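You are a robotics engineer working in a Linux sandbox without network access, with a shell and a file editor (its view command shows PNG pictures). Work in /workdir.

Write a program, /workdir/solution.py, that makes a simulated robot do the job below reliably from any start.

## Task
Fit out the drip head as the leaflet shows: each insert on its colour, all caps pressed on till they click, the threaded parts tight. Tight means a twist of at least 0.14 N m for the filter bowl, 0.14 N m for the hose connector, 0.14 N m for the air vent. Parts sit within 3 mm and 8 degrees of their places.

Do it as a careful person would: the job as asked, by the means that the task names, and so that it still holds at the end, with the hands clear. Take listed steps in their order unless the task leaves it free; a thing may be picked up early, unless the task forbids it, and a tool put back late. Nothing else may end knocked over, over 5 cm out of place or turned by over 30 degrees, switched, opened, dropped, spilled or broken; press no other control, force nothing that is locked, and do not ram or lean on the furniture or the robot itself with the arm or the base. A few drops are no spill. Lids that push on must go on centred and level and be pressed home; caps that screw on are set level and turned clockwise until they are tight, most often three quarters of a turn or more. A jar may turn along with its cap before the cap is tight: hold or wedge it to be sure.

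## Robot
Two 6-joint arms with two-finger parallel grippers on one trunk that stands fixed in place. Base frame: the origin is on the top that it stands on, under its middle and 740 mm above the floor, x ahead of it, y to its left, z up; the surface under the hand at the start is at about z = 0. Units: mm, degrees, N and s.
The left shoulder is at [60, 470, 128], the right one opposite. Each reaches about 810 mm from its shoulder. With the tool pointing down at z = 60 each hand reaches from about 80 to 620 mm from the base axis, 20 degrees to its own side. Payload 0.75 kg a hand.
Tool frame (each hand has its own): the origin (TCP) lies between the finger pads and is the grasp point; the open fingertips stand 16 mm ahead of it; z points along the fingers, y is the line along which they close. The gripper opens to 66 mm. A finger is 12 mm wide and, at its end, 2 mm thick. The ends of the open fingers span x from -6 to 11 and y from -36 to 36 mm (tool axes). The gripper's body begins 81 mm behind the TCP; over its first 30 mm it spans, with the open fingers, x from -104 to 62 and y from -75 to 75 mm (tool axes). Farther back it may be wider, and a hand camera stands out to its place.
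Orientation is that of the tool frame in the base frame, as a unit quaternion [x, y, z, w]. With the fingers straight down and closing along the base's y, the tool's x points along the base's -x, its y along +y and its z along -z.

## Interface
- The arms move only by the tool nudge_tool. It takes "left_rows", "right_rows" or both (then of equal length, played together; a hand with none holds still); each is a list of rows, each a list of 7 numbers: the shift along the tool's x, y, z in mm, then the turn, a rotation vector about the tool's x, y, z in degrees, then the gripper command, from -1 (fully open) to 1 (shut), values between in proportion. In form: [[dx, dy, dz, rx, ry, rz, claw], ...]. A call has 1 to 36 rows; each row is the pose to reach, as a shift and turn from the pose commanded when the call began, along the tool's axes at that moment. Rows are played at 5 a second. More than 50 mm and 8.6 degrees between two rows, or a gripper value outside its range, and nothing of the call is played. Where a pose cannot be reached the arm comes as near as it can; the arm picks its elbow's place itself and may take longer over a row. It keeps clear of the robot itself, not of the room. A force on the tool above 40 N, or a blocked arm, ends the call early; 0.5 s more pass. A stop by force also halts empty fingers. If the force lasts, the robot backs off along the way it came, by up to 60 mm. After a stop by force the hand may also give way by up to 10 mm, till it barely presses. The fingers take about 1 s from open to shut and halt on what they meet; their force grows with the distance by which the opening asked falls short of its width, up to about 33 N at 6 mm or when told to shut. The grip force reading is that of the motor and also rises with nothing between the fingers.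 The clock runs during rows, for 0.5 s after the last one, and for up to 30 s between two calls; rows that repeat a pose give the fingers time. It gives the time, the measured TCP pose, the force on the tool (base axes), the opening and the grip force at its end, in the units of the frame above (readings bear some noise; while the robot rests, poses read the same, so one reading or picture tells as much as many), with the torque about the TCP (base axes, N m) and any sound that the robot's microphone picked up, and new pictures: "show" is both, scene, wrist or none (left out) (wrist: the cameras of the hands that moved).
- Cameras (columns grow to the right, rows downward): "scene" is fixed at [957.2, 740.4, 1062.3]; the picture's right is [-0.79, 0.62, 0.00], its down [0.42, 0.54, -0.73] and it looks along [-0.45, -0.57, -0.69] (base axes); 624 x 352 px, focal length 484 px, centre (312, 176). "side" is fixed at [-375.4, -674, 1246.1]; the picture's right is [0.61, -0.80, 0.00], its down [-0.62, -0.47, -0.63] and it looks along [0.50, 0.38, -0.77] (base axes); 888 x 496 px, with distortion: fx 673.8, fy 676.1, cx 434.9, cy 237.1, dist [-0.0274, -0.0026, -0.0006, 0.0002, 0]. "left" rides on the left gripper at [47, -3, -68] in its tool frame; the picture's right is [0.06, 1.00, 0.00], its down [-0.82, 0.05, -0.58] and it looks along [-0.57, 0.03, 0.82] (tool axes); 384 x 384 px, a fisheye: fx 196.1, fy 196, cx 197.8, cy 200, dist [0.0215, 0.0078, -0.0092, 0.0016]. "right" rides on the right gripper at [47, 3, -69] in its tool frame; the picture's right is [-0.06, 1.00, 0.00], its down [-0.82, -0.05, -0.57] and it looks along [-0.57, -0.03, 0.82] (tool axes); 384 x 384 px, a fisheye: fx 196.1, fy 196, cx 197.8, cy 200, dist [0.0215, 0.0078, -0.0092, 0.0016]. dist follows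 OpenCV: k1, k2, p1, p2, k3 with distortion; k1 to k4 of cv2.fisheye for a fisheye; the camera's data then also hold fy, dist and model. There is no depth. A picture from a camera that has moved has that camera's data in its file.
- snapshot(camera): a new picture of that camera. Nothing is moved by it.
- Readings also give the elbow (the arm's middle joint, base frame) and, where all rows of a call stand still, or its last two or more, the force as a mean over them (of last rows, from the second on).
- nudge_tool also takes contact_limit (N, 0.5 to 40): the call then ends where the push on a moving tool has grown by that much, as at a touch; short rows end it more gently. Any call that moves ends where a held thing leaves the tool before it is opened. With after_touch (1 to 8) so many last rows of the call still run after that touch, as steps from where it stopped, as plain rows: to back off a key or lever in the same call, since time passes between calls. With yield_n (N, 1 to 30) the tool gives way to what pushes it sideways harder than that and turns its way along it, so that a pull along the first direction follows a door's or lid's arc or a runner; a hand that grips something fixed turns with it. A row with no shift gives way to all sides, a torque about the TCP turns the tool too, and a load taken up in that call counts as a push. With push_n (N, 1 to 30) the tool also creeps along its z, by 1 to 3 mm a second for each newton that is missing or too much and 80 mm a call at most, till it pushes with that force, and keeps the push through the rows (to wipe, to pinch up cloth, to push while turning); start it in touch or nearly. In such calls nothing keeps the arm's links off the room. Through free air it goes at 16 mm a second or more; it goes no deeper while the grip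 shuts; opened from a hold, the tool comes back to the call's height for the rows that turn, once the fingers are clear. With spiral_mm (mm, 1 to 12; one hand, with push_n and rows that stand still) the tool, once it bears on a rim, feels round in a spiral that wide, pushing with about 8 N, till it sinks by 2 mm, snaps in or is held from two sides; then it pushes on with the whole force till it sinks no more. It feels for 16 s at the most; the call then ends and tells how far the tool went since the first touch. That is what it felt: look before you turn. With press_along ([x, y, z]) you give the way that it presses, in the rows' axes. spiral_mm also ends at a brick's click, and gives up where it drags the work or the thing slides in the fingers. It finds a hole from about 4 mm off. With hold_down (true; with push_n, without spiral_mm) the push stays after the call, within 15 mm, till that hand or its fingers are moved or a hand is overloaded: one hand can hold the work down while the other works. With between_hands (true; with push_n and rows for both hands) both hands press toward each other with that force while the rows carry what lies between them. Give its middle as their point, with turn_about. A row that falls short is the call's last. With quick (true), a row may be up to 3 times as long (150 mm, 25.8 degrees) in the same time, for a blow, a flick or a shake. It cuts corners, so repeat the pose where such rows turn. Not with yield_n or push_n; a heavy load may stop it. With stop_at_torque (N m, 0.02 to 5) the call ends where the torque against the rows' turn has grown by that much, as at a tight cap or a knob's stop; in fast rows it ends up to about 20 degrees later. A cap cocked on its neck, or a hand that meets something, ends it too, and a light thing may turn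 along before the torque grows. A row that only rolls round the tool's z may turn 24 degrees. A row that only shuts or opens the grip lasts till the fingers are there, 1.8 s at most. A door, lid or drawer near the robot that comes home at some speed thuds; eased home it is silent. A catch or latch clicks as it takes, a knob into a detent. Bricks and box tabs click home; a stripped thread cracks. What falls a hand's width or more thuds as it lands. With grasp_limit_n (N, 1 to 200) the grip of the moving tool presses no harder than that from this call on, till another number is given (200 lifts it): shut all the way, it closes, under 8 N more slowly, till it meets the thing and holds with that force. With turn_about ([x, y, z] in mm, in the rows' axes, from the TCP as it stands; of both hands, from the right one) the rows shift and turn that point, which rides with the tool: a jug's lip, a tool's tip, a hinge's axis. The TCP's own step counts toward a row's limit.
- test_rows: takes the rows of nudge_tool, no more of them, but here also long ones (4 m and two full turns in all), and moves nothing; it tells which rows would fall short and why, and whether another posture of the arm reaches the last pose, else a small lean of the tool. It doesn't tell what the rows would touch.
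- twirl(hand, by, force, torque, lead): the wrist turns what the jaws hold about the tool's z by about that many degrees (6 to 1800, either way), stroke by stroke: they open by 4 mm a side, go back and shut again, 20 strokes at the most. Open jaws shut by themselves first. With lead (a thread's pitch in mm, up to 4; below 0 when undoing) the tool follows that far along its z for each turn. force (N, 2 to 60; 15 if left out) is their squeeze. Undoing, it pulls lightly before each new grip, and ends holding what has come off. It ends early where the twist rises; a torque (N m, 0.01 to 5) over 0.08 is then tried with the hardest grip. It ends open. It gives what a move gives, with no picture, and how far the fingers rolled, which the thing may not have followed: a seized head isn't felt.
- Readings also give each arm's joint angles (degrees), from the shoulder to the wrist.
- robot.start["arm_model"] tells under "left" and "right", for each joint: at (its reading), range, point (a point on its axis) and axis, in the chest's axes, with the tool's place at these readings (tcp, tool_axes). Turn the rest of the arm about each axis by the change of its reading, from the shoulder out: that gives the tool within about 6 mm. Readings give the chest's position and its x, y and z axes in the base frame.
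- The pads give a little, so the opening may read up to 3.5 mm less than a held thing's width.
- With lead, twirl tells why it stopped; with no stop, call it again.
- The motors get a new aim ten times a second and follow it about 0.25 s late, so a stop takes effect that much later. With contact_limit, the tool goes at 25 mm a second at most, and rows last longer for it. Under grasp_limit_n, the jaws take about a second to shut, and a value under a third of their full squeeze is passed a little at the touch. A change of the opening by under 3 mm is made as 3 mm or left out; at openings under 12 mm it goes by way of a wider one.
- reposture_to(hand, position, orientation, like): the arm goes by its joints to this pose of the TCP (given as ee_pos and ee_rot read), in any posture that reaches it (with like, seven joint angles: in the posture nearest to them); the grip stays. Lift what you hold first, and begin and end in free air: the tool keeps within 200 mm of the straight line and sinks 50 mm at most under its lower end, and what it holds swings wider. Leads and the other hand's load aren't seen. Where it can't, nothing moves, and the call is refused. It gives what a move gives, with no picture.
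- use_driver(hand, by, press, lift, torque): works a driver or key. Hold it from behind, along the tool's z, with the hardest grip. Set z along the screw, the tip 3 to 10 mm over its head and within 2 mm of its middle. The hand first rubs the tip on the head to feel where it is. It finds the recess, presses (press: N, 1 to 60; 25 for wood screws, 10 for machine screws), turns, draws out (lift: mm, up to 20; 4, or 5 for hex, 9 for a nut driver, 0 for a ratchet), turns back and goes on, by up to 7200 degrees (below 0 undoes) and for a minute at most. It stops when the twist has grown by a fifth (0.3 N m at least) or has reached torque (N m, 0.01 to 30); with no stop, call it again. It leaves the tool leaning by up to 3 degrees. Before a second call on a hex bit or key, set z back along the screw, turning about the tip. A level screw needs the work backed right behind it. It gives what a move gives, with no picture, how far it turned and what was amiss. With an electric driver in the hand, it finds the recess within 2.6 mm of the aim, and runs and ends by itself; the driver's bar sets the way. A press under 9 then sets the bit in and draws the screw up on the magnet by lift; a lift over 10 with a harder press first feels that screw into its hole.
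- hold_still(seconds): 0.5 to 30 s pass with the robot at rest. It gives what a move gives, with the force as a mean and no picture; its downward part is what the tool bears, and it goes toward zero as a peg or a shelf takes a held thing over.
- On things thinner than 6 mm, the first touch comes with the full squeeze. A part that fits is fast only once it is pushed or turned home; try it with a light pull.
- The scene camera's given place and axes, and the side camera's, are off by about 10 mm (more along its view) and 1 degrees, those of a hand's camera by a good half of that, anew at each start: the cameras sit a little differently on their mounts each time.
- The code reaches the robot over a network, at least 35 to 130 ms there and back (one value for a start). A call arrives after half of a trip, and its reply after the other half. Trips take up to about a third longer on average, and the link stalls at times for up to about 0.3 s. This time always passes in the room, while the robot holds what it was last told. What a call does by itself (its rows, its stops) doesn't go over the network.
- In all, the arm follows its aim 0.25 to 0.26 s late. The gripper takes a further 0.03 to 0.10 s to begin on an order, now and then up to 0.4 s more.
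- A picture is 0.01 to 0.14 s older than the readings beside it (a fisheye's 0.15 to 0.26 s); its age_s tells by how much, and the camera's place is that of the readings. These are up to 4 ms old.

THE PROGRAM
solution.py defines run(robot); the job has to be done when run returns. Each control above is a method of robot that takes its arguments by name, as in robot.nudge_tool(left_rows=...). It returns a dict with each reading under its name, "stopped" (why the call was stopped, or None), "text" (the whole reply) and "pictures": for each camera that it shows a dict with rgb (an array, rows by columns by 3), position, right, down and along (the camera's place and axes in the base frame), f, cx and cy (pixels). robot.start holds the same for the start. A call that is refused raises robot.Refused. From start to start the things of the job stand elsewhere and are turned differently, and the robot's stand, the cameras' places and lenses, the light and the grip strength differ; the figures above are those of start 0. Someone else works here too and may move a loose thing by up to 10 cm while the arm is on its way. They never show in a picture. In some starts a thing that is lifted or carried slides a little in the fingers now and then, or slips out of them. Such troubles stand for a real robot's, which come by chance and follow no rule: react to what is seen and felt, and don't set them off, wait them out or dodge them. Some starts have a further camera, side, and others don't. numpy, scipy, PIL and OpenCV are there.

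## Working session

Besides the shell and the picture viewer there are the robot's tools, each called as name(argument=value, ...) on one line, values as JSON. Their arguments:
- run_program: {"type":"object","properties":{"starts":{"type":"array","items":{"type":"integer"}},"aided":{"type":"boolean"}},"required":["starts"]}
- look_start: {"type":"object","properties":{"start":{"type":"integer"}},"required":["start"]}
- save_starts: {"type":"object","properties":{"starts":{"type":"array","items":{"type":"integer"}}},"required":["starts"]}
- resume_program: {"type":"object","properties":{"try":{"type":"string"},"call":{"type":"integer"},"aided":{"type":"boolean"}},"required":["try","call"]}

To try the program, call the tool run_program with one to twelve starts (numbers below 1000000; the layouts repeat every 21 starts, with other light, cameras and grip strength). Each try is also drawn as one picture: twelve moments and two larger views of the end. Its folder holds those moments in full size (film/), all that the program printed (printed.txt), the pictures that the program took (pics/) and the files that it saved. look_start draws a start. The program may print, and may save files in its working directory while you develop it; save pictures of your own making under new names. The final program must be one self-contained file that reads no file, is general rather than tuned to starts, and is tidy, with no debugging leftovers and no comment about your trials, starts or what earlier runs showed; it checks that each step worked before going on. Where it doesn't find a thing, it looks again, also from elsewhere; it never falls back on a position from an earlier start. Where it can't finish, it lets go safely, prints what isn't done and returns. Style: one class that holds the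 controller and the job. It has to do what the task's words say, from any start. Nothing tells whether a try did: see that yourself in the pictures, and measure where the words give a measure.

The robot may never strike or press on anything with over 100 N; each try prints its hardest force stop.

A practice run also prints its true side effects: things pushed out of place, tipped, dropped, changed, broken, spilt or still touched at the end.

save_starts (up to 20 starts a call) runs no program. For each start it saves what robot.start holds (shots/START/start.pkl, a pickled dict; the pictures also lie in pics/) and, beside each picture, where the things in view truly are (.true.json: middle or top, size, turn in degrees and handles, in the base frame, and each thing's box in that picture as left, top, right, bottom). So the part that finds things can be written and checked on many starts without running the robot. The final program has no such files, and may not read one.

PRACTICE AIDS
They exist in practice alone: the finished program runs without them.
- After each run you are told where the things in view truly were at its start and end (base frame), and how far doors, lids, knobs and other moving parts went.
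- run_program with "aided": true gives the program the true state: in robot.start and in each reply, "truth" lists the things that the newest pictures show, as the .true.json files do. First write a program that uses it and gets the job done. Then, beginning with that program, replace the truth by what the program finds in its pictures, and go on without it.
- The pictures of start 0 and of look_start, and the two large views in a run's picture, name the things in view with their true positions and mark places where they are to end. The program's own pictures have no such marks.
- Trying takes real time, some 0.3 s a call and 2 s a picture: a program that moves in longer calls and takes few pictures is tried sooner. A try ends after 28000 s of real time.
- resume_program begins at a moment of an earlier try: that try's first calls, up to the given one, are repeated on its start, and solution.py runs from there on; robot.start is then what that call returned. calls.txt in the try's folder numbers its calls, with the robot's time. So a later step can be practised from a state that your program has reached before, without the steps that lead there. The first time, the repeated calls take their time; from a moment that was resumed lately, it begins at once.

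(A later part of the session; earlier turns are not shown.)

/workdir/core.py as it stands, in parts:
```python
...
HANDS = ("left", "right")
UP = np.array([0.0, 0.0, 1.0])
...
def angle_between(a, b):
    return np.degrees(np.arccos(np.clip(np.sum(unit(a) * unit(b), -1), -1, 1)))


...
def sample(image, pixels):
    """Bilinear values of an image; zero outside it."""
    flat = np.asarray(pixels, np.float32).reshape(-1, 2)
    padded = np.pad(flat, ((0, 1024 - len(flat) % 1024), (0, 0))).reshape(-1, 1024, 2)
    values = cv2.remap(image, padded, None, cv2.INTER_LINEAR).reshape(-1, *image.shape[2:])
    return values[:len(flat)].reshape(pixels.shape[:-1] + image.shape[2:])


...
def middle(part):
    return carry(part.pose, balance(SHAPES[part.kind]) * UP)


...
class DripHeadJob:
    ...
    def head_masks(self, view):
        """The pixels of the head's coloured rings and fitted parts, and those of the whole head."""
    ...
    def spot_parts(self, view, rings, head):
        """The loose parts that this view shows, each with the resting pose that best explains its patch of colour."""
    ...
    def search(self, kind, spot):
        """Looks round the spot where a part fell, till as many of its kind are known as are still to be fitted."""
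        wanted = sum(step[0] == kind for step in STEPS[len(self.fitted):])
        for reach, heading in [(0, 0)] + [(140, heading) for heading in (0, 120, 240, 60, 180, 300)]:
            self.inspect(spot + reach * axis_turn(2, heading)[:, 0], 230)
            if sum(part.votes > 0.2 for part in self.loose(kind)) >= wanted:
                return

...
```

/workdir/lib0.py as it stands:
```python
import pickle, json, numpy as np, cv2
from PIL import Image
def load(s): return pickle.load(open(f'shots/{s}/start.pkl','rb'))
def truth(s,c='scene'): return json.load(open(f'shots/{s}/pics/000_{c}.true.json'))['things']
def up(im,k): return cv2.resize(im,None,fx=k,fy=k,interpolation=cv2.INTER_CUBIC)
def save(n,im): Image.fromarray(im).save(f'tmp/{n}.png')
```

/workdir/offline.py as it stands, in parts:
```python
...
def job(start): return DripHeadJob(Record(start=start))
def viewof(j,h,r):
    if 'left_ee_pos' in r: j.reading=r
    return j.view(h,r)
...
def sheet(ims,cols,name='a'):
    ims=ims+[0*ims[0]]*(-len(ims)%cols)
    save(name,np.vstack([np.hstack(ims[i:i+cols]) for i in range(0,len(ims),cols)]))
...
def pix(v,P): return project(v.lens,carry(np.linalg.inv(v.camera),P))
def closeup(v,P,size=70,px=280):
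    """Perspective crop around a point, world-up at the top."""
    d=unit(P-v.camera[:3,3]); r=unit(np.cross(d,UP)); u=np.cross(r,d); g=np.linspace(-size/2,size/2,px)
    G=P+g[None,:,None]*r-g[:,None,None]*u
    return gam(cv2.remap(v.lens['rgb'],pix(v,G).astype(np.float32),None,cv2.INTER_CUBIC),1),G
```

```bash
cd /workdir; cat src/g_hands.py; cat dev.py; cat offline.py; cat rep.sh devrun.sh build.sh
```

```text
    # ------------------------------------------------------------------ picking up

    def inspect(self, point, distance=190):
        """Takes stock of what lies round a point, with the nearer free hand that gets there; gives the view."""
        for hand in sorted(HANDS, key=lambda hand: np.linalg.norm(SHOULDER[hand] - point)):
            for swing in (self.chance.uniform(-40, 40), 0, 70, -70):
                view = not self.arms[hand].held and self.look_at(hand, point, distance, swing)
                if view:
                    self.take_stock(view)
                    return view

    def locate(self, view, part, guesses, reaches=(8, 6, 4, 3, 2, 2)):
        """Measures a loose part's pose by its outline, from the best of these guesses; False if the view doesn't show it."""
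        fits = []
        for guess in guesses:
            if tip_of(guess) == 90:
                spread, axes = (4, 4, 1.2, 4 if part.kind in DIPS else 0.01, 0.01, 10), level_axes(guess[:3, 2])
            else:
                spread, axes = (4, 4, 1.2, 0.01, 0.01, 0.01), np.eye(3)
            fit = self.sight_part(view, part.kind, guess, spread, reaches, axes)
            if fit and self.tinted_share(view, part.kind, fit.pose) > 0.3:
                merit = fit.share + 0.15 * (guess is guesses[0] and part.kind in INSERTS)
                if part.kind == "cap" and tip_of(guess):
                    merit += 0.4 * self.tinted_share(view, "cap", fit.pose, SHAPES["cap"][-1:]) - 0.15
                fits.append((merit, fit.pose))
        if fits:
            part.pose, part.quality, part.votes = max(fits, key=lambda fit: fit[0])[1], 2.0, 1.5
        return bool(fits)

    def examine(self, view, part, *guesses):
        """Finds out how a part rests, and which way round; only a view from above settles that."""
        kind, spot = part.kind, middle(part)
        floor = self.floor_at(spot)
        guesses = ([*guesses, part.pose] + [resting(kind, spot, floor, tip) for tip in (0, 180)[:1 + (kind == "bowl")]]
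                   + [resting(kind, spot, floor, 90, heading) for heading in headings(kind, 30)])
        found = self.locate(view, part, guesses)
        part.examined = found and angle_between(spot - view.camera[:3, 3], -UP) < 25
        if tip_of(part.pose) == 90:
            self.upset.add(kind)
        elif found and kind == "blank":
            part.pose = resting(kind, middle(part), floor, 180 * (kind in self.upset and self.unevenness(view, part) > 0.3))
        return found

    @staticmethod
    def unevenness(view, part):
        """How unevenly lit the upper end of a standing part is: a hollow has shade in it."""
        radius, _, length, _ = SHAPES[part.kind][-1]
        disc = np.vstack([share * radius * axis_turn(2, np.arange(0, 360, 15))[:, :, 0] for share in (0.3, 0.6, 0.75)])
        pixels = pixels_of(view, carry(part.pose, disc + length * UP * (tip_of(part.pose) == 0)))
        return np.ptp(np.percentile(np.log(sample(view.image[..., 1], pixels) + 10), (10, 90)))

    @staticmethod
    def tinted_share(view, kind, body, shape=None):
        """How much of a part at this pose, or of this piece of its shape, shows the tint of its kind."""
        shape = shape or TINTED.get(kind, SHAPES[kind])
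        tint = next(tint for tint, kinds in KINDS_BY_TINT.items() if kind in kinds)
        area = silhouette(view, body, shape) & (view.free > 0)
        return view.tints[tint][area].mean() if area.any() else 0.0

    def pick(self, part, move):
        """Takes a part between the fingertips and lifts it, correcting the aim on the way down."""
        hand, arm, kind, planned = move.hand, self.arms[move.hand], part.kind, part.pose
        self.park(HANDS[hand == "left"])
        arm.local = np.eye(4)
        hover = max(40, 75 - carry(move.pick, PINCH)[2])
        view = self.travel(hand, self.raised(hand, move.pick, move.pick[2, 3] + hover), move.opening, look=True)
        part.quality = 0.0
        self.take_stock(view)
        if not (among(part, self.parts) and part.kind == kind
                and (part.examined and self.locate(view, part, [part.pose]) or self.examine(view, part, planned))):
            part.votes, part.quality, part.examined = min(part.votes, 0.3), 0.0, False
            raise self.Setback(f"the {kind} part is not where it was seen")
        tool = displacement(kind, planned, part.pose) @ move.pick
        change = unstep(np.linalg.inv(move.pick) @ tool)
        if (np.linalg.norm(carry(tool, PINCH) - carry(move.pick, PINCH)) > 12 or np.linalg.norm(change[3:]) > 15
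                or joint_margin(hand, tool) < 1 or self.clearance(tool[None], move.opening, part)[0] < min(move.room - 2, 1)):
            raise self.Setback(f"the {kind} part has to be taken another way")
        if not self.locate(self.go(hand, shifted(tool, 15 * UP), stride=10, look=True), part, [part.pose], (4, 3, 2, 2)):
            part.quality, part.examined = 0.0, False
            raise self.Setback(f"the {kind} part is no longer under the hand")
        tool = displacement(kind, planned, part.pose) @ move.pick
        self.descend(hand, tool, free=True)
        if np.linalg.norm(carry(self.tool(hand), PINCH) - carry(tool, PINCH)) > 4.5:
            raise self.Setback(f"the fingers did not get down round the {kind} part")
        self.grip(hand, 0)
        if not self.grips(hand, kind):
            self.grip(hand, move.opening)
            part.quality, part.examined = 0.0, False
            raise self.Setback(f"the fingers did not close on the {kind} part")
        self.parts = [other for other in self.parts if other is not part]
        arm.held, arm.hold = part, pinched(np.linalg.inv(self.tool(hand)) @ tool @ move.hold)
        self.measure_hold(self.go(hand, self.raised(hand, tool, tool[2, 3] + hover + 5), stride=12, look=True), 1.0)

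    def grips(self, hand, kind):
        """Whether the opening is that of fingers shut on a part of this kind."""
        return -4.5 < self.width(hand) - GRIPS[kind][1] < 2.5

    def measure_hold(self, view, doubt):
        """Measures how the part sits in the fingers: about as before, unless a slip explains the picture better."""
        arm, tool = self.arms[view.hand], self.tool(view.hand)
        if not self.grips(view.hand, arm.held.kind):
            raise self.Setback(f"the {arm.held.kind} part has slipped in the {view.hand} hand")
        along = 0.15 if arm.held.kind == "cap" else 0.7
        same, slipped = (self.sight_part(view, arm.held.kind, tool @ arm.hold, spread, reaches, tool[:3, :3], least)
                         for spread, reaches, least in ((doubt * np.array([1, 0.5, along, 0.7, 1.5, 0.01]), (4, 3, 2, 2), 0.25),
                                                        ((2.5, 0.4, 4, 0.7, 8, 0.01), (10, 8, 6, 4, 3, 2, 2), 0.4)))
        fit = slipped if slipped and slipped.count > 1.3 * (same.count if same else 0) else same
        if fit:
            arm.hold = np.linalg.inv(tool) @ fit.pose
        return fit

    # ------------------------------------------------------------------ putting down

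    def descend(self, hand, goal, stride=3.5, **options):
        """Goes down in even steps, which the joints follow best, and sideways to the goal's line at the first of them."""
        drop = self.tool(hand)[2, 3] - goal[2, 3]
        count = int(max(1, round(abs(drop) / stride)))
        reply = self.play(hand, shifted(goal, np.linspace(drop, 0, count + 1)[1:, None] * UP), **options)
        if reply["stopped"]:
            raise self.Setback(f"the {hand} hand was stopped: {reply['stopped']}")
        return reply

    def foot(self, hand):
        return (self.tool(hand) @ self.arms[hand].hold)[:3, 3]

    def holding(self, hand, body, height):
        """The tool pose that has the held part at this pose, but with its foot at this height."""
        return shifted(body, (height - body[2, 3]) * UP) @ np.linalg.inv(self.arms[hand].hold)

    def release(self, hand):
        """Takes the push off, opens the fingers a little and rises; gives the view from there."""
        arm, tool = self.arms[hand], self.tool(hand)
        self.play(hand, [tool])
        self.grip(hand, self.width(hand) + 10)
        arm.held = arm.hold = None
        return self.go(hand, self.raised(hand, tool, tool[2, 3] + 45), stride=10, look=True)

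    def set_down(self, hand, body):
        """Puts the held part on a free spot of the table."""
        part = self.arms[hand].held
        view = self.travel(hand, self.holding(hand, body, body[2, 3] + 25), look=True)
        if self.grips(hand, part.kind):
            self.measure_hold(view, 0.4)
        self.descend(hand, self.holding(hand, body, body[2, 3] + 4), free=True)
        self.descend(hand, self.holding(hand, body, body[2, 3] - 2.5))
        part.pose, part.quality, part.examined = shifted(body, (self.foot(hand) - body[:3, 3]) * (1, 1, 0)), 0.5, False
        self.parts.append(part)
        self.take_stock(self.release(hand))

    def enter(self, hand, body):
        """Lowers the held part into, or over, its place on the head; if it lands on the rim, aims afresh."""
        kind = self.arms[hand].held.kind
        entry = ENTRY[kind]
        hover = max(entry + 17, {"cap": 82, "bowl": 108}.get(kind, 0))
        view = self.travel(hand, self.holding(hand, body, hover), look=True)
        for trial in range(8):
            self.sight_head(view)
            self.measure_hold(view, 0.4 if trial == 0 else 1.0)
            if kind in THREADED and angle_between(self.arms[hand].hold[:3, 2], -UP) > 5:
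                raise self.Setback(f"the {kind} part sits too crooked in the fingers to be turned")
            aim = shifted(body, 1.2 * (trial > 1) * axis_turn(2, 150 * trial)[:, 0])
            self.descend(hand, self.holding(hand, aim, entry + 4), free=True)
            self.descend(hand, self.holding(hand, aim, entry - 7))
            if not self.grips(hand, kind):
                raise self.Setback(f"the {kind} part has slipped in the {hand} hand")
            if self.foot(hand)[2] < entry - 2.7:
                return
            view = self.go(hand, self.holding(hand, body, hover), stride=6, look=True)
        raise self.Setback(f"the {kind} part would not go into its place")

    def press(self, hand, body, force):
        """Pushes the held part straight down toward its home."""
        self.play(hand, [self.holding(hand, body, HOME[self.arms[hand].held.kind])] * 5, push=np.linspace(0, force, 5))

    def install(self, hand, body):
        """Puts the held part home on the head and lets go; gives the view from above it."""
        arm, clicks = self.arms[hand], self.clicks
        kind = arm.held.kind
        if kind in THREADED:
            body, span = self.stroke(hand, body, arm.hold, GRIPS[kind][1])
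            self.enter(hand, body)
            self.screw(hand, body, span)
            return self.release(hand)
        self.enter(hand, body)
        self.descend(hand, self.holding(hand, body, HOME[kind]))
        if kind in ("cap", "blank"):
            for force in (12, 21, 28):
                if self.clicks == clicks:
                    self.press(hand, body, force)
            if self.clicks == clicks:
                raise self.Setback(f"the {kind} part did not click")
        elif self.foot(hand)[2] > HOME[kind] + 2.5:
            self.press(hand, body, 8)
        return self.release(hand)

    # ------------------------------------------------------------------ screwing

    def screw(self, hand, body, span):
        """Turns the held part clockwise, stroke by stroke, till it runs home, and tightens it."""
        kind, turned = self.arms[hand].held.kind, 0.0
        start = min(self.foot(hand)[2], HOME[kind] + 3 * PITCH)
        for _ in range(int(6 * 360 / span) + 2):
            before = self.joints(hand)[5]
            reply = self.roll(hand, span, 10 if turned + span < 2.8 * 360 else 7, stop_at_torque=0.15)
            turned += self.joints(hand)[5] - before
            body = shifted(body, (max(HOME[kind], start - PITCH * turned / 360) - body[2, 3]) * UP)
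            if (reply["stopped"] or turned > 3.5 * 360) and self.tighten(hand, body):
                return
            span = self.regrip(hand, body, *GRIPS[kind])
            self.play(hand, [self.tool(hand)], push=3)
        raise self.Setback(f"the {kind} part did not get tight")

    def regrip(self, hand, body, height, width):
        """Opens, rolls back and takes the part on its thread anew; gives the angle by which it can then be turned."""
        arm = self.arms[hand]
        kind, tool = arm.held.kind, self.tool(hand)
        hold = nominal_hold(kind, 0, height)
        body, span = self.stroke(hand, body, hold, width)
        goal = body @ np.linalg.inv(hold)
        above = max(goal[2, 3], body[2, 3] + GRIPS[kind][0] + PINCH[2]) + 7
        self.play(hand, [tool])
        self.grip(hand, self.width(hand) + 9)
        part, arm.held, arm.hold = arm.held, None, None
        self.go(hand, shifted(tool, (above - tool[2, 3]) * UP), stride=8)
        self.roll(hand, inverse(hand, goal)[5] - arm.offsets[5] - self.joints(hand)[5], 24)
        self.descend(hand, goal, free=True, opening=width + 9)
        self.grip(hand, 0)
        arm.held, arm.hold = part, hold
        if abs(self.width(hand) - width + 1) > 4:
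            raise self.Setback(f"the fingers did not close on the {kind} part")
        return span

    def tighten(self, hand, body):
        """Twists the part by small steps, with the firmest grip that it offers; tells whether it took the torque."""
        span = self.regrip(hand, body, *TIGHTENING_GRIPS[self.arms[hand].held.kind])
        torques = [0.0]
        for _ in range(int(min(span, 26) / 1.7)):
            torques.append(self.roll(hand, 1.7, 2, rest=3)[hand + "_moment"][2])
            if min(torques[-2:]) > HARD_STOP or torques[-1] > 1.25 * HARD_STOP:
                return True
        return len(torques) > 12 and np.median(torques[-12:]) > TIGHT
"""Development harness: logs all calls, saves checkpoints."""
import pickle, time, os, traceback, copy
import numpy as np
np.set_printoptions(precision=2, suppress=True, linewidth=200)
def make(Base):
    class Dev(Base):
        def __init__(s, robot, resume=None):
            s.log = [('start', {}, pickle.load(open(os.path.dirname(resume) + '/log.pkl', 'rb'))[2] if resume else robot.start, '')]; s.tag = ''; s.n = 0; s.known = {}
            if resume: s.robot = robot; s.clicks = 0
            else: super().__init__(robot)
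            if resume:
                d = pickle.load(open(resume, 'rb')); s.__dict__.update(d); s.reading = robot.start
                from core import forward, slack
                for h, a in s.arms.items():
                    if not hasattr(a, 'command'): q = s.joints(h); a.command = forward(h, q - slack(q)[0]); a.doubt = .9
            s.truth = robot.start.get('truth'); s.t0 = time.time(); s.lf = open('log.pkl', 'wb'); pickle.dump(s.log[0], s.lf)
        def call(s, name, **k):
            r = super().call(name, **k); s.n += 1
            if 'truth' in r: s.truth = r['truth']
            st = {h: dict(offsets=a.offsets, mount=a.mount, local=a.local) for h, a in s.arms.items()}
            st['head'] = s.head; st['n'] = s.n
            pickle.dump((name, k, r, s.tag, st), s.lf); s.lf.flush()
            return r
        def checkpoint(s, name=''):
            d = {k: v for k, v in s.__dict__.items() if k not in ('robot', 'log', 'lf', 'reading')}
            pickle.dump(d, open(f'state_{s.n}.pkl', 'wb')); s.say('checkpoint', s.n, name)
        def say(s, *a):
            with open('dev.txt', 'a') as f: print(f"[{s.n} t{s.reading['clock']:.0f}]", *a, file=f)
    return Dev
def readlog(path):
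    out = []
    with open(path, 'rb') as f:
        while True:
            try: out.append(pickle.load(f))
            except (EOFError, pickle.UnpicklingError): return out
def traced(Base):
    from core import tip_of, unstep, carry, middle, PINCH, angle_between, UP, HANDS
    class T(make(Base)):
        def call(s, name, **k):
            r = super().call(name, **k)
            extra = {x: r[x] for x in r if x in ('stopped', 'heard') and r[x] or 'reach' in x}
            if extra: s.say('   !', extra)
            return r
        def near(s, p, d=30):
            T = [t for t in (s.truth or []) if np.linalg.norm(np.array(t['centre'])[:2] - p[:2]) < d]
            return [(t['name'][:9], t['centre'], t['tilt'], t['foot_top_z']) for t in T]
        def plan(s, part, seat):
            m = super().plan(part, seat)
            s.say('plan', part.kind, middle(part), 'tip', tip_of(part.pose), m.hand, 'slant', round(np.degrees(np.arctan2(-m.hold[0, 2], -m.hold[2, 2]))), 'cost', round(m.cost, 1), 'direct' if m.goal is seat else f'RELAY {m.goal[:3,3]}')
            return m
        def locate(s, view, part, *a, **k):
            old = part.pose; ok = super().locate(view, part, *a, **k); s.say('  locate', ok, part.pose[:3, 3], 'moved', (part.pose - old)[:3, 3]); return ok
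        def measure_hold(s, view, *a):
            arm = s.arms[view.hand]; old = arm.hold; f = super().measure_hold(view, *a)
            s.say('  hold', arm.hold[:3, 3], arm.hold[:2, 2], 'd', (arm.hold - old)[:3, 3], f and (f.count, round(float(f.share), 2)), 'w', s.width(view.hand)); return f
        def sight_head(s, view, *a, **k):
            r = super().sight_head(view, *a, **k)
            if s.walls is not None: s.say('  head', r and (r.count, round(float(r.share), 2)), unstep(s.arms[view.hand].local))
            return r
        def state(s, hand, goal=None):
            arm = s.arms[hand]; P = arm.hold[:3, 3] if arm.held else PINCH; t = s.tool(hand); out = ['z %.1f' % carry(t, P)[2]]
            if goal is not None: out += ['err', carry(t, P) - carry(goal, P), 'tilt %.1f' % angle_between(t[:3, 2], goal[:3, 2])]
            return out + ['F', s.reading[hand + '_force'], 'M', s.reading[hand + '_moment']]
        def descend(s, hand, goal, *a, **k):
            r = super().descend(hand, goal, *a, **k); s.say('  desc', *s.state(hand, goal)); return r
        def press(s, hand, body, force, *a, **k):
            r = super().press(hand, body, force, *a, **k); s.say('  press', force, r, *s.state(hand, s.holding(hand, body, body[2, 3]))); return r
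        def release(s, hand, *a, **k):
            p = s.foot(hand); v = super().release(hand, *a, **k); s.say('  released', s.near(p)); return v
        def recover(s, setback, *a, **k):
            s.say('SETBACK', setback); return super().recover(setback, *a, **k)
        def fit(s, kind, spot, *a, **k):
            s.tag = kind; s.say('=====', kind, spot); r = super().fit(kind, spot, *a, **k); s.checkpoint(); return r
        def roll(s, hand, degrees, swing, *a, **k):
            r = super().roll(hand, degrees, swing, *a, **k)
            if degrees > 0: s.say('  roll %.0f q6 %.0f' % (degrees, s.joints(hand)[5]), *s.state(hand), 'w', s.width(hand))
            return r
        def seated(s, view, kind, seat):
            from core import SHAPES
            top = SHAPES[kind][-1]; s.say('  seated %.2f' % s.tinted_share(view, kind, seat, [(top[0] - 1, max(top[1], 23), top[2] - 1, top[3])])); return super().seated(view, kind, seat)
        def inspect(s, point, *a, **k):
            r = super().inspect(point, *a, **k); s.say('  inspect', point.round(), r is not None, [(p.kind, *middle(p).round().astype(int).tolist(), tip_of(p.pose), round(float(p.votes), 1)) for p in s.parts if np.linalg.norm((middle(p) - point)[:2]) < 60]); return r
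        def examine(s, view, part, *a):
            old = tip_of(part.pose); r = super().examine(view, part, *a)
            if old or tip_of(part.pose) or not r: s.say('  examine', part.kind, r, old, '->', tip_of(part.pose), part.pose[:3, 2], part.examined, s.near(middle(part)))
            return r
        def survey(s, hand, *a, **k):
            s.say('survey', hand, *a); return super().survey(hand, *a, **k)
        def run(s):
            try: super().run(); s.say('END', len(s.fitted))
            except Exception: s.say(traceback.format_exc()); s.say('END CRASH', len(s.fitted))
        def get_ready(s):
            s.tag = 'survey'; super().get_ready()
            for h, a in s.arms.items(): s.say(h, 'offs', a.offsets, (a.mount - a.given_mount)[:3, 3])
            s.say('head', unstep(s.head), [(p.kind, *middle(p).round().astype(int).tolist(), round(float(p.votes), 2)) for p in s.parts]); s.checkpoint()
    return T
def readlog0(run): return [pickle.load(open(f'/workdir/runs/{run}/log.pkl', 'rb'))[2]]
import os; os.environ['OPENBLAS_NUM_THREADS']='1'
import pickle,time
from core import *
from lib0 import save,up,load,truth
np.set_printoptions(precision=2,suppress=True,linewidth=200)
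def job(start): return DripHeadJob(Record(start=start))
def viewof(j,h,r):
    if 'left_ee_pos' in r: j.reading=r
    return j.view(h,r)
def gam(im,k=2): return up((255*(np.clip(im,0,255)/255)**.75).astype(np.uint8),k)
def dots(v,px,k=2,col=(0,255,0)):
    for p in px: cv2.circle(v,tuple(((p+.5)*k-.5).round().astype(int)),1,col,-1)
from dev import readlog
def pics(run,ns,k=1.5,cols=3,crop=None,name='a'):
    L=readlog(f'runs/{run}/log.pkl'); ims=[]
    for n in ns:
        e=[l for l in L[1:] if l[4]['n']==n][0]; p=list(e[2]['pictures'].values())[0]['rgb']
        if crop: p=p[crop[1]:crop[3],crop[0]:crop[2]]
        im=gam(p,k); cv2.putText(im,f'{n} {e[3]}',(4,18),0,.6,(255,255,255),2); ims.append(im)
    sheet(ims,cols,name)
def sheet(ims,cols,name='a'):
    ims=ims+[0*ims[0]]*(-len(ims)%cols)
    save(name,np.vstack([np.hstack(ims[i:i+cols]) for i in range(0,len(ims),cols)]))
def plot(series,title='',size=(420,320)):
    W,H=size; im=np.full((H,W,3),255,np.uint8)
    X=np.concatenate([np.asarray(s[0],float) for s in series]);Y=np.concatenate([np.asarray(s[1],float) for s in series])
    x0,x1,y0,y1=X.min(),X.max()+1e-9,Y.min(),Y.max()+1e-9
    f=lambda x,y:(int(45+(x-x0)/(x1-x0)*(W-60)),int(H-25-(y-y0)/(y1-y0)*(H-50)))
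    for t in np.linspace(0,1,5):
        x,y=x0+t*(x1-x0),y0+t*(y1-y0)
        cv2.line(im,f(x,y0),f(x,y1),(225,)*3); cv2.line(im,f(x0,y),f(x1,y),(225,)*3)
        cv2.putText(im,f'{x:.3g}',(f(x,y0)[0]-14,H-8),0,.38,(0,0,0)); cv2.putText(im,f'{y:.3g}',(2,f(x0,y)[1]+4),0,.38,(0,0,0))
    for s,c in zip(series,[(220,0,0),(0,0,220),(0,150,0),(200,120,0),(150,0,150),(0,150,150)]*3):
        P=[f(x,y) for x,y in zip(*s)]
        for a,b in zip(P,P[1:]): cv2.line(im,a,b,c,1,cv2.LINE_AA)
        for a in P: cv2.circle(im,a,2,c,-1)
    cv2.putText(im,title,(50,15),0,.5,(0,0,0)); return im
import glob
def restore(run,n=None):
    L=readlog(f'runs/{run}/log.pkl'); j=job(L[0][2])
    f=sorted(glob.glob(f'runs/{run}/state_*.pkl'),key=lambda s:int(s.split('_')[-1][:-4]))
    d=pickle.load(open(f[-1] if n is None else f'runs/{run}/state_{n}.pkl','rb'))
    for k in ('head','sightings'): setattr(j,k,d[k])
    for h in HANDS: j.arms[h].__dict__.update({k:v for k,v in d['arms'][h].__dict__.items() if k in('offsets','mount','finger_fits')})
    return j,L
def views(j,L,tag=None,ns=None):
    out=[]
    for l in L[1:]:
        if (tag is None or l[3]==tag) and (ns is None or l[4]['n'] in ns) and l[2].get('pictures'):
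            for h in l[2]['pictures']:
                if h in HANDS: v=viewof(j,h,l[2]); v.n=l[4]['n']; v.truth=l[2].get('truth'); out.append(v)
    return out
def pix(v,P): return project(v.lens,carry(np.linalg.inv(v.camera),P))
def closeup(v,P,size=70,px=280):
    """Perspective crop around a point, world-up at the top."""
    d=unit(P-v.camera[:3,3]); r=unit(np.cross(d,UP)); u=np.cross(r,d); g=np.linspace(-size/2,size/2,px)
    G=P+g[None,:,None]*r-g[:,None,None]*u
    return gam(cv2.remap(v.lens['rgb'],pix(v,G).astype(np.float32),None,cv2.INTER_CUBIC),1),G
#!/bin/sh
for d in runs/$1_start*; do echo "## $d"; grep -v "heard': .\{0,3\}snap.\{0,3\}}\|torque grew" $d/dev.txt | grep "SETBACK\|END\| ! \|inspect\|survey\|RELAY\|Traceback\|Error" | sed -e 's/; the commanded pose is now the measured one//' | cut -c1-${2:-190}; done
#!/bin/sh
# freezes the present core + harness into solution.py, so that edits during a run do no harm
cd /workdir; ./build.sh
{ cat core.py; echo; sed -e '/from core import/d' dev.py; echo "def run(robot):"; echo "    traced(DripHeadJob)(robot).run()"; } > solution.py
python3 -c "import solution"
#!/bin/sh
cd /workdir; cat src/[a-y]_*.py > core.py
```

```bash
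cd /workdir; for s in 107 109 108 121; do echo "#### $s"; awk '/===== connector/{f=1} /===== vent/{f=0} f' runs/017_start$s/dev.txt | grep "roll\|SETBACK\|desc" | awk '{ if ($0 ~ /roll 2 /) { n=split($0,a,"M"); split(a[2],b,"[],[]"); printf "%s ", b[4]; } else print "\n" substr($0,1,150) }' | grep -v '^$' | cut -c1-170; done
```

```text
#### 107
[320 t617]   desc z 29.9 err [-0.53 -0.06  0.77] tilt 0.3 F [2.2, -3.3, 7.1] M [0.27, 0.32, 0.11]
[324 t627]   desc z 54.4 err [-0.2  -1.05  0.42] tilt 0.2 F [1.0, -3.8, 6.6] M [0.4, 0.11, -0.05]
[325 t628]   desc z 45.1 err [-1.14 -0.86  2.1 ] tilt 0.4 F [0.8, -3.8, 6.8] M [0.33, 0.13, 0.03]
[326 t640]   roll 325 q6 158 z 41.6 F [-1.9, 3.6, 3.8] M [-0.22, 0.19, 0.08] w 14.8
[331 t648]   desc z 73.9 err [0.32 0.55 1.48] tilt 0.3 F [0.8, -2.9, 7.1] M [0.4, 0.11, -0.02]
[334 t658]   roll 325 q6 158 z 41.2 F [0.2, -2.2, 5.9] M [0.11, -0.03, 0.05] w 14.8
[339 t665]   desc z 70.9 err [ 0.17 -0.73  1.19] tilt 0.1 F [2.2, -3.2, 6.7] M [0.27, 0.26, 0.06]
[342 t677]   roll 325 q6 159 z 37.9 F [3.6, -7.2, 9.9] M [0.31, 0.23, 0.14] w 14.8
[347 t684]   desc z 67.6 err [-0.33  0.01  0.59] tilt 0.3 F [1.4, -3.8, 6.4] M [0.34, 0.19, 0.04]
[350 t692]   roll 325 q6 -60 z 35.5 F [1.5, -2.6, 2.4] M [0.23, 0.22, -0.14] w 14.4
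[354 t695]   roll 20 q6 -41 z 84.3 F [3.5, -7.2, -5.0] M [0.18, 0.11, 0.05] w 23.6
[355 t698]   desc z 52.3 err [-0.47 -0.27  3.27] tilt 0.2 F [1.8, -3.7, 6.9] M [0.27, 0.29, 0.06]
 0.29  0.27  0.27  0.32  0.26  0.18  0.3  0.24  0.23  0.21  0.28  0.28  0.39  0.26  0.36 
[376 t725]   desc z 69.2 err [0.44 1.2  2.18] tilt 0.3 F [1.5, -2.7, 6.0] M [0.3, 0.3, 0.03]
[379 t732]   roll 325 q6 -106 z 37.4 F [3.3, -4.5, 4.6] M [-0.3, -0.05, -0.16] w 14.4
[383 t736]   roll 66 q6 -42 z 81.6 F [-0.1, 0.2, -8.9] M [-0.21, -0.19, -0.04] w 23.9
[384 t738]   desc z 53.8 err [-1.74 -2.11  4.82] tilt 0.4 F [2.1, -3.0, 6.3] M [0.41, 0.13, 0.0]
 0.28  0.29  0.29  0.32  0.28  0.35  0.3  0.29  0.26  0.24  0.26  0.19  0.26  0.2  0.26 
[405 t766]   desc z 68.9 err [0.44 0.87 1.94] tilt 0.2 F [1.1, -3.3, 7.1] M [0.32, 0.23, 0.09]
[408 t773]   roll 325 q6 -89 z 36.9 F [1.4, -1.5, 2.0] M [-0.14, 0.0, -0.17] w 14.8
[412 t777]   roll 48 q6 -42 z 82.6 F [1.0, -1.8, -7.4] M [-0.17, 0.02, 0.02] w 23.9
[413 t780]   desc z 53.1 err [-1.21 -2.02  4.14] tilt 0.6 F [2.1, -2.7, 6.5] M [0.37, 0.16, -0.01]
 0.28  0.39  0.38 
#### 109
[286 t550]   desc z 30.6 err [-1.09  0.4   0.8 ] tilt 0.1 F [2.0, -1.3, 6.5] M [0.3, 0.28, -0.03]
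[290 t560]   desc z 55.2 err [-0.18 -1.01  1.2 ] tilt 0.4 F [1.3, -2.6, 6.4] M [0.33, 0.23, -0.01]
[291 t561]   desc z 44.6 err [ 0.16 -0.29  1.57] tilt 0.2 F [0.9, -2.5, 5.8] M [0.3, 0.21, 0.05]
[292 t568]   roll 325 q6 163 z 41.7 F [1.0, -4.3, 4.9] M [0.02, 0.21, 0.1] w 14.6
[297 t576]   desc z 72.8 err [0.24 1.18 0.9 ] tilt 0.0 F [3.1, -1.8, 6.2] M [0.36, 0.27, 0.0]
[300 t586]   roll 325 q6 163 z 40.7 F [-3.3, 5.4, 3.3] M [-0.54, -0.14, 0.12] w 14.6
[305 t594]   desc z 69.7 err [0.44 0.23 0.5 ] tilt 0.2 F [1.2, -1.1, 5.3] M [0.15, 0.21, 0.02]
[308 t602]   roll 325 q6 163 z 37.6 F [3.1, -7.1, 10.5] M [0.01, 0.09, 0.1] w 14.6
[313 t610]   desc z 67.9 err [-0.09 -0.69  0.88] tilt 0.2 F [1.6, -1.5, 5.1] M [0.28, 0.3, 0.04]
[316 t620]   roll 325 q6 -38 z 36.2 F [-6.0, 8.0, -4.2] M [-0.37, -0.25, -0.19] w 14.5
 0.02 
[321 t626]   desc z 51.9 err [ 0.77 -0.36  2.92] tilt 0.7 F [2.0, -1.3, 5.8] M [0.39, 0.17, -0.04]
 0.23  0.27  0.22  0.27  0.25  0.26  0.4  0.33  0.32  0.33  0.25  0.29  0.25  0.31  0.3 
#### 108
[284 t560]   desc z 28.6 err [-0.46  0.16 -0.18] tilt 0.2 F [3.8, 0.6, 6.8] M [-0.07, 0.32, 0.02]
[288 t570]   desc z 54.4 err [ 1.35 -1.1   0.4 ] tilt 0.3 F [1.5, -3.6, 7.1] M [0.27, 0.18, 0.02]
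[289 t571]   desc z 43.1 err [0.49 0.92 0.06] tilt 0.3 F [1.0, -1.0, 11.2] M [0.24, 0.29, 0.01]
[290 t580]   roll 325 q6 159 z 41.2 F [1.4, -1.6, 6.3] M [0.0, 0.16, 0.09] w 14.4
[295 t588]   desc z 70.5 err [ 0.2  -0.43  0.14] tilt 0.2 F [0.4, -0.6, 5.2] M [0.18, 0.08, -0.02]
[298 t600]   roll 325 q6 159 z 38.1 F [-1.2, 2.0, 3.8] M [-0.24, 0.03, 0.07] w 14.4
[303 t607]   desc z 68.5 err [ 0.77 -1.25  0.89] tilt 0.4 F [4.0, -2.7, 6.4] M [0.27, 0.21, -0.04]
[306 t620]   roll 325 q6 159 z 35.8 F [4.6, -6.4, 6.5] M [0.08, 0.23, 0.06] w 14.4
[311 t628]   desc z 67.6 err [ 0.18 -0.57  0.56] tilt 0.2 F [1.4, -3.7, 6.7] M [0.31, 0.15, -0.06]
[314 t634]   roll 325 q6 -70 z 36.4 F [1.8, -1.8, 0.0] M [0.04, 0.22, -0.12] w 14.4
[318 t638]   roll 35 q6 -36 z 81.9 F [-1.6, 2.1, -8.4] M [-0.25, -0.21, 0.02] w 23.6
[319 t641]   desc z 51.4 err [ 1.32 -0.62  2.38] tilt 0.4 F [2.5, -3.9, 6.1] M [0.3, 0.15, -0.01]
 0.16  0.19  0.23  0.22  0.24  0.25  0.22  0.33  0.26  0.25  0.22  0.21  0.16  0.18  0.26 
[340 t670]   desc z 68.6 err [ 0.3  -0.22  1.59] tilt 0.2 F [3.1, -1.9, 6.8] M [0.22, 0.26, 0.03]
[343 t674]   roll 325 q6 -150 z 37.6 F [0.0, 0.8, 0.8] M [-0.2, 0.01, -0.13] w 14.4
[347 t678]   roll 116 q6 -36 z 82.7 F [-3.0, 2.0, -9.0] M [-0.18, -0.26, -0.03] w 23.6
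[348 t681]   desc z 50.6 err [ 1.53 -1.35  1.64] tilt 0.5 F [2.0, -3.0, 7.4] M [0.32, 0.14, -0.06]
 0.26  0.4  0.35  0.38  0.36  0.35  0.46 
#### 121
[279 t542]   desc z 28.6 err [-1.13  0.05 -0.37] tilt 0.2 F [2.7, -4.5, 5.2] M [0.32, 0.13, -0.06]
[283 t552]   desc z 53.5 err [-0.3  -0.04 -0.47] tilt 0.2 F [1.8, -3.4, 5.2] M [0.26, 0.22, -0.01]
[284 t553]   desc z 43.8 err [ 0.86 -0.44  0.8 ] tilt 0.2 F [1.5, -5.2, 9.7] M [0.4, 0.08, -0.05]
[285 t562]   roll 325 q6 170 z 41.6 F [-2.7, 1.9, 0.0] M [-0.46, -0.13, 0.08] w 14.6
[290 t570]   desc z 71.2 err [-0.16 -0.18  0.14] tilt 0.2 F [0.8, -3.7, 6.8] M [0.28, 0.12, -0.05]
[293 t580]   roll 325 q6 170 z 39.1 F [-0.5, -3.1, 6.1] M [-0.15, 0.0, 0.09] w 14.6
[298 t587]   desc z 68.0 err [-0.22 -0.51 -0.39] tilt 0.1 F [0.9, -2.0, 4.7] M [0.12, 0.06, -0.01]
[301 t596]   roll 325 q6 170 z 35.7 F [3.8, -9.1, 9.4] M [0.34, -0.08, -0.09] w 14.6
[306 t603]   desc z 66.6 err [-0.68  1.14 -0.42] tilt 0.2 F [0.6, -4.2, 5.4] M [0.34, 0.05, -0.1]
[309 t614]   roll 325 q6 -11 z 35.0 F [-1.7, 2.5, -1.2] M [0.02, -0.1, -0.25] w 14.7
[314 t620]   desc z 51.6 err [-0.18 -0.52  2.59] tilt 0.3 F [1.2, -4.9, 6.2] M [0.29, 0.17, -0.04]
 0.16  0.16  0.15  0.14  0.25  0.47 
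```

```bash
cd /workdir; cat > t47.py <<'E'
import sys,re,glob
for d in sorted(glob.glob(f'runs/{sys.argv[1]}_start*')):
    kind=None; out={}
    for l in open(d+'/dev.txt'):
        m=re.search(r'===== (\w+)',l)
        if m: kind=m[1]
        if kind in('bowl','connector','vent'):
            o=out.setdefault(kind,[])
            m=re.search(r'roll (\d+) q6 (-?\d+).* M \[.*, (.*)\] w (.*)',l)
            if m and int(m[1])==2: o.append('%d'%round(float(m[3])*100)); w=m[4]
            elif m and float(m[4])<50 and float(m[3])<-0.1: o.append(f'[stop {m[2]} {m[3]}]')
    for k in out: print(d[-3:],k[:4],' '.join(out[k]))
E
python3 t47.py 017
```

```text
106 bowl [stop -57 -0.32] 20 28 34 29 33 43 31 31 34 43 51
106 conn [stop -56 -0.2] 32 31 30 32 29 48
106 vent [stop -65 -0.22] 25 26 29 31 32 34 35 35 36 41 41
107 bowl [stop -65 -0.26] 25 30 29 28 37 36 27 28 36 44 56
107 conn [stop -60 -0.14] 29 27 27 32 26 18 30 24 23 21 28 28 39 26 36 [stop -106 -0.16] 28 29 29 32 28 35 30 29 26 24 26 19 26 20 26 [stop -89 -0.17] 28 39 38
107 vent [stop -50 -0.26] 18 21 25 27 37 39
108 bowl [stop -65 -0.3] 24 25 30 31 30 32 54
108 conn [stop -70 -0.12] 16 19 23 22 24 25 22 33 26 25 22 21 16 18 26 [stop -150 -0.13] 26 40 35 38 36 35 46
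108 vent [stop -54 -0.26] 24 38 33 30 30 29 39 43
109 bowl [stop -63 -0.3] 26 28 33 30 26 31 58
109 conn [stop -38 -0.19] 2 23 27 22 27 25 26 40 33 32 33 25 29 25 31 30
109 vent [stop -60 -0.27] 21 28 26 33 38 35 33 40 37
110 bowl [stop -62 -0.29] 21 28 26 30 30 30 52
110 conn [stop -70 -0.21] 26 29 28 32 33 22 32 37 34 41 41
110 vent [stop -60 -0.23] 24 25 23 25 28 31 46
111 bowl [stop -56 -0.3] 26 26 26 22 40 42
111 conn [stop 58 -0.31] 27 28 24 28 27 22 29 26 32 29 33 42 40
111 vent [stop -43 -0.26] 26 23 25 35 26 40 40
112 bowl [stop -64 -0.32] 25 35 31 30 36 36 20 40 49
112 conn [stop -64 -0.13] 16 24 26 28 29 32 31 28 32 32 36 37 40
112 vent [stop -63 -0.24] 30 24 36 31 31 26 28 27 29 27 31 39 37
113 bowl [stop -59 -0.25] 32 29 30 56
113 conn [stop -57 -0.24] 34 41 45
113 vent [stop -65 -0.27] 26 29 22 27 37 53
119 bowl [stop -69 -0.22] 27 29 29 33 34 32 34 43 34 34 24 42 52
119 conn [stop -71 -0.19] 17 27 35 21 33 20 34 22 31 17 33 24 29 40 37
119 vent [stop -73 -0.18] 21 20 25 25 26 37 26 33 31 29 47
121 bowl [stop -44 -0.38] 19 42 42
121 conn [stop -11 -0.25] 16 16 15 14 25 47
121 vent [stop -46 -0.22] 14 24 27 17 11 12 21 23 39 36 39 49
122 bowl [stop -66 -0.31] 25 36 29 30 27 46
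122 conn [stop -64 -0.17] 28 23 31 23 23 28 31 33 38 39
122 vent [stop -64 -0.25] 23 29 25 29 29 34 32 46
```

```bash
cd /workdir; cat t42.py t43.py; ls tmp | head -50; head -30 runs/017_start117/dev.txt | cut -c1-900
```

```text
"""collects all views (survey + drops + job) with truth into one pickle for detector tests"""
from offline import *
import sys
V=[]
for d in sorted(glob.glob('runs/016_start*'))+sorted(glob.glob('runs/015_start*')):
    f=sorted(glob.glob(d+'/state_*.pkl'),key=lambda s:int(s.split('_')[-1][:-4]))
    if not f: continue
    S=[(int(x.split('_')[-1][:-4]),pickle.load(open(x,'rb'))) for x in f]
    j,L=restore(d[5:],S[0][0]); T=np.array([t['centre'] for t in L[0][2]['truth']]); E=[]
    for p in S[0][1]['parts']:
        m=middle(p); k=np.linalg.norm((T-m)[:,:2],axis=1).argmin()
        if np.linalg.norm((T[k]-m)[:2])<25 and p.votes>.5: E.append((m-T[k])*(1,1,0))
    for l in L[1:]:
        n=l[4]['n']
        if n<17 or not l[2].get('pictures') or l[2]['stopped']: continue
        h=list(l[2]['pictures'])[0]; r=l[2]
        if r[h+'_grasp_force']>15 and r[h+'_gripper_width']<50: continue
        if d[5:8]=='015' and l[3]!='survey' and r[h+'_ee_pos'][2]<72: continue
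        fitted=[s for k,s in S if k<=n]; fitted=fitted[-1]['fitted'] if fitted else []
        V.append(Record(run=d[5:],n=n,tag=l[3],hand=h,reply=r,off=np.median(E,0),head=j.head,rack=S[0][1]['rack'],fitted=[Record(kind=p.kind,seat=p.seat) for p in fitted],arm=(j.arms[h].offsets,j.arms[h].mount)))
pickle.dump(V,open('tmp/allviews.pkl','wb')); print(len(V))
from offline import *
import sys,collections
from multiprocessing import Pool
NAMES={'red flow insert':'red','blue flow insert':'blue','yellow flow insert':'yellow','filter screen':'screen','clear outlet cap':'cap','blanking cap':'blank','filter bowl':'bowl'}
V=pickle.load(open('tmp/allviews.pkl','rb')); J={}
def setup(w):
    if w.run not in J: J[w.run]=job(next(iter(__import__('dev').readlog0(w.run))))
    j=J[w.run]; j.head,j.rack,j.fitted=w.head,w.rack,w.fitted; j.arms[w.hand].offsets,j.arms[w.hand].mount=w.arm
    return j,viewof(j,w.hand,w.reply)
def one(i):
    w=V[i]; j,v=setup(w); t0=time.time(); F=j.spot_parts(v,*j.head_masks(v)); dt=time.time()-t0; out=[]; eye=v.camera[:3,3]; used=set()
    for t in w.reply['truth']:
        k=NAMES.get(t['name']); P=t['centre']+w.off; ob=angle_between(P-eye,-UP)
        if k is None or P[2]>45 or P[2]<0: continue
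        c=[f for f in F if np.linalg.norm((middle(f)-P)[:2])<22]; used|={id(f) for f in c}
        f=min(c,key=lambda f:np.linalg.norm((middle(f)-P)[:2])) if c else None
        R=max(t['size'])/2+3; vis=ob<50 and sample(v.free,pix(v,P+R*np.array([[1,0,0],[-1,0,0],[0,1,0],[0,-1,0],[0,0,1],[0,0,-1],[.7,.7,0],[.7,-.7,0],[-.7,.7,0],[-.7,-.7,0]]))).min()>.99
        if vis or f: out.append(Record(i=i,kind=k,tilt=t['tilt'],ob=ob,dist=np.linalg.norm(P-eye),P=P,f=f))
    out+=[Record(i=i,kind=None,f=f,P=middle(f),ob=angle_between(middle(f)-eye,-UP)) for f in F if id(f) not in used]
    return out,dt
if __name__=='__main__':
    with Pool(2) as p: R=p.map(one,range(0,len(V),int(sys.argv[1]) if len(sys.argv)>1 else 1),chunksize=10)
    O=[o for r,_ in R for o in r]; pickle.dump(O,open('tmp/det.pkl','wb')); print('time/view',np.mean([r[1] for r in R]))
    C=collections.defaultdict(collections.Counter)
    for o in O:
        if o.kind is None: C['false',0,0][o.f.kind]+=1; continue
        tip=90*round(o.tilt/90); tip=0 if tip==180 and o.kind in REVERSIBLE else tip
        res='miss' if o.f is None else 'kind:'+o.f.kind if o.f.kind!=o.kind else 'ok' if tip_of(o.f.pose)==tip else 'tip%d'%tip_of(o.f.pose)
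        C[o.kind,tip,int(o.ob>28)][res]+=1
    for k in sorted(C): print(k,dict(C[k]))
D.pkl
R.pkl
V.pkl
V2.pkl
a.png
allviews.pkl
b.png
c.png
calls.pkl
cols.pkl
det.pkl
drops.pkl
fing.pkl
fr.pkl
out.txt
parts_007_start0.pkl
parts_007_start10.pkl
parts_007_start11.pkl
parts_007_start15.pkl
parts_007_start19.pkl
parts_007_start20.pkl
parts_007_start6.pkl
parts_007_start9.pkl
side0.png
side1.png
side2.png
side3.png
side4.png
[18 t52] survey right
[30 t78] survey left
[43 t107] left offs [-0.07  0.06  0.13  0.45  0.17  2.89] [-0.33  0.11  0.86]
[43 t107] right offs [-0.64  0.27 -0.2   1.12  1.09 -2.36] [ -2.21   4.89 -16.41]
[43 t107] head [328.96 -70.35   0.     0.     0.     0.08] [('red', 510, -360, 16, 0.58), ('blue', 427, -205, 16, 1.08), ('blank', 477, -102, 8, 0.91), ('cap', 473, -178, 17, 1.35), ('cap', 492, -269, 17, 1.25), ('cap', 413, -355, 17, 1.15), ('cap', 380, -290, 17, 0.83), ('cap', 385, -432, 17, 1.06), ('blank', 165, -321, 8, 0.96), ('blue', 167, -76, 16, 0.8), ('red', 224, -15, 16, 0.37), ('bowl', 156, 127, 32, 0.6), ('cap', 204, -142, 17, 1.35), ('connector', 449, 44, 18, 0.5), ('vent', 471, 247, 18, 1.0), ('screen', 338, 320, 28, 1.07), ('yellow', 222, 61, 16, 0.74)]
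[43 t107] checkpoint 43 
[43 t107] ===== blue (-28, -25)
[43 t107] plan blue [ 427.19 -205.35   16.45] tip 0 right slant 0 cost 4.2 direct
[45 t114]   locate True [ 424.84 -205.38   -0.79] moved [-3.2  -2.23 -0.29]
[46 t116]   locate True [ 425.79 -204.99   -0.84] moved [ 0.96  0.39 -0.05]
[47 t117]   desc z 24.2 err [-0.08  0.03  0.02] tilt 0.1 F [1.8, 1.4, 6.0] M [-0.29, 0.22, 0.08]
[49 t120]   hold [ 3.84 -0.28 36.46] [-0.01  0.  ] d [ 0.05 -0.28 -0.05] (29, 0.94) w 10.4
[50 t122]   head (242, 0.75) [-0.05 -0.45 -0.59  0.17 -0.04 -0.03]
[50 t122]   hold [ 3.98 -0.25 36.47] [-0.01  0.  ] d [0.14 0.03 0.01] (18, 0.58) w 10.4
[51 t124]   desc z 61.3 err [0.1  0.67 1.26] tilt 0.2 F [0.5, 1.9, 6.8] M [-0.32, 0.11, 0.0]
[52 t125]   desc z 49.1 err [0.23 0.26 0.07] tilt 0.2 F [0.4, 0.5, 6.1] M [-0.29, 0.15, -0.04]
[53 t126]   desc z 38.3 err [0.07 0.52 0.26] tilt 0.2 F [0.4, 0.8, 5.2] M [-0.32, 0.16, -0.03]
[56 t130]   released [('blue flow', [302.0, -95.0, 55.0], 0, [38.0, 72.0])]
[56 t130]   seated 1.00
[56 t130] checkpoint 56 
[56 t130] ===== red (-28, 25)
[57 t133]   inspect [ 510. -360.   16.] True [('red', 512, -365, 16, 0, 1.5)]
[57 t133]   locate True [ 511.11 -363.95   -0.4 ] moved [-0.42  1.02  0.1 ]
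[57 t133] plan red [ 511.11 -363.95   16.55] tip 0 right slant 0 cost 4.2 direct
[58 t135]   locate True [ 510.83 -362.3    -0.34] moved [-0.28  1.66  0.06]
[59 t137]   locate True [ 510.28 -362.32   -0.58] moved [-0.55 -0.03 -0.24]
[60 t138]   desc z 25.7 err [-0.29  0.24  1.31] tilt 0.2 F [2.5, -0.3, 6.7] M [-0.01, 0.36, 0.0]
[62 t141]   hold [ 2.27 -0.15 36.55] [0. 0.] d [-0.51 -0.15 -0.08] (22, 0.88) w 10.7
[63 t145]   head (344, 0.8) [ 0.34  0.45 -0.17  0.15  0.07 -0.05]
[63 t145]   hold [ 2.48 -0.13 36.54] [-0.  0.] d [ 0.21  0.02 -0.01] (20, 0.8) w 10.7
```

```bash
cd /workdir; grep -n "=====\|SETBACK\|inspect\|examine\|survey\|plan" runs/017_start117/dev.txt | cut -c1-260 | sed -n 5,75p
```

```text
21:[56 t130] ===== red (-28, 25)
22:[57 t133]   inspect [ 510. -360.   16.] True [('red', 512, -365, 16, 0, 1.5)]
24:[57 t133] plan red [ 511.11 -363.95   16.55] tip 0 right slant 0 cost 4.2 direct
37:[69 t153] ===== yellow (-28, 75)
38:[69 t153] plan yellow [222.36  61.39  16.45] tip 0 left slant 0 cost 4.2 direct
51:[82 t176] ===== yellow (28, -75)
52:[82 t176] survey right 12
53:[94 t206] survey left 12
54:[108 t239]   inspect [ 104. -331.   16.] True [('cap', 158, -320, 17, 0, 1.3), ('yellow', 104, -331, 16, 0, 0.2)]
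56:[108 t239]   examine yellow False 0 -> 0 [0. 0. 1.] False [('yellow fl', [112.0, -337.0, 17.0], 0, [0.0, 34.0])]
57:[108 t239] survey right -12
58:[118 t264] survey left -12
59:[131 t292] survey right 24
60:[143 t323] survey left 24
61:[155 t352] SETBACK no yellow part was found
62:[155 t352] survey right 12
63:[167 t382] survey left 12
64:[181 t417]   inspect [ 108. -334.   16.] True [('cap', 159, -321, 17, 0, 1.5), ('yellow', 108, -338, 16, 0, 0.6)]
66:[181 t417] plan yellow [ 109.96 -337.     16.51] tip 0 right slant -24 cost 15.1 direct
79:[193 t437] ===== blue (28, 25)
80:[193 t437] plan blue [166.63 -69.57  16.45] tip 0 right slant 0 cost 4.2 direct
93:[205 t456] ===== red (28, 75)
94:[205 t456] plan red [225.46 -16.67  16.45] tip 0 right slant 12 cost 6.9 direct
107:[217 t475] ===== cap (-28, -25)
108:[217 t475] plan cap [ 474.6  -179.08   16.55] tip 0 right slant 0 cost 0.1 direct
122:[230 t496] ===== cap (-28, 25)
123:[230 t496] plan cap [ 491.34 -268.57   16.55] tip 0 right slant 0 cost 0.0 direct
137:[243 t519] ===== cap (-28, 75)
138:[243 t519] plan cap [ 409.39 -353.87   16.55] tip 0 right slant 0 cost 0.6 direct
152:[256 t543] ===== cap (28, -75)
153:[256 t543] plan cap [ 378.29 -288.94   16.55] tip 0 right slant 0 cost 0.0 direct
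167:[269 t566] ===== cap (28, 25)
168:[269 t566] plan cap [ 385.67 -429.85   16.55] tip 0 right slant 0 cost 0.1 direct
181:[281 t587] ===== cap (28, 75)
182:[281 t587] plan cap [ 158.91 -320.71   16.55] tip 0 right slant -24 cost 4.4 direct
185:[283 t593] SETBACK the cap part is no longer under the hand
186:[284 t595] plan cap [ 204.11 -139.54   16.55] tip 0 right slant 12 cost 1.1 direct
199:[296 t615] ===== blank (-28, -75)
200:[296 t615] plan blank [ 476.19 -101.66    7.65] tip 0 right slant 12 cost 1.6 direct
214:[309 t637] ===== blank (28, -25)
215:[309 t637] survey right 12
216:[320 t660] survey left 12
217:[332 t688] survey right -12
218:[343 t714] survey left -12
219:[356 t744] survey right 24
220:[368 t773] survey left 24
221:[380 t803] SETBACK no blank part was found
222:[380 t803] survey right 12
223:[392 t831] survey left 12
224:[404 t858] survey right -12
225:[415 t884] survey left -12
226:[428 t913] survey right 24
227:[440 t944] survey left 24
228:[452 t973] SETBACK no blank part was found
229:[452 t973] survey right 12
230:[464 t1001] survey left 12
231:[476 t1028] survey right -12
232:[487 t1054] survey left -12
233:[500 t1082] survey right 24
234:[512 t1111] survey left 24
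235:[524 t1140] SETBACK no blank part was found
236:[524 t1140] survey right 12
237:[536 t1168] survey left 12
238:[548 t1195] survey right -12
239:[559 t1220] survey left -12
240:[572 t1248] survey right 24
241:[584 t1278] survey left 24
242:[596 t1307] SETBACK no blank part was found
243:[596 t1307] survey right 12
244:[608 t1334] survey left 12
245:[620 t1361] survey right -12
```

```bash
cd /workdir; cat > t48.py <<'E'
from offline import *
L=[]
with open('runs/017_start117/log.pkl','rb') as f:
    for i in range(340): L.append(pickle.load(f))
j=job(L[0][2]); d=pickle.load(open('runs/017_start117/state_43.pkl','rb')); j.head=d['head']; j.rack=d['rack']
for h in HANDS: j.arms[h].offsets,j.arms[h].mount=d['arms'][h].offsets,d['arms'][h].mount
P=np.array([163,-321,8.]); ims=[]
for l in L[1:]:
    if l[2].get('pictures') and 'right' in l[2]['pictures'] and l[4]['n']>17:
        v=viewof(j,'right',l[2]); 
        if angle_between(P-v.camera[:3,3],-UP)<50 and sample(v.free,pix(v,P))>.99:
            F=[f for f in j.spot_parts(v,*j.head_masks(v)) if np.linalg.norm((middle(f)-P)[:2])<25]
            im,G=closeup(v,P,110,200); cv2.putText(im,f"{l[4]['n']} {F and (F[0].kind,round(F[0].score,2))}",(2,14),0,.45,(255,255,255),1); ims.append(im)
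sheet(ims[:24],6)
E
python3 t48.py
```

```text
(no output)
```

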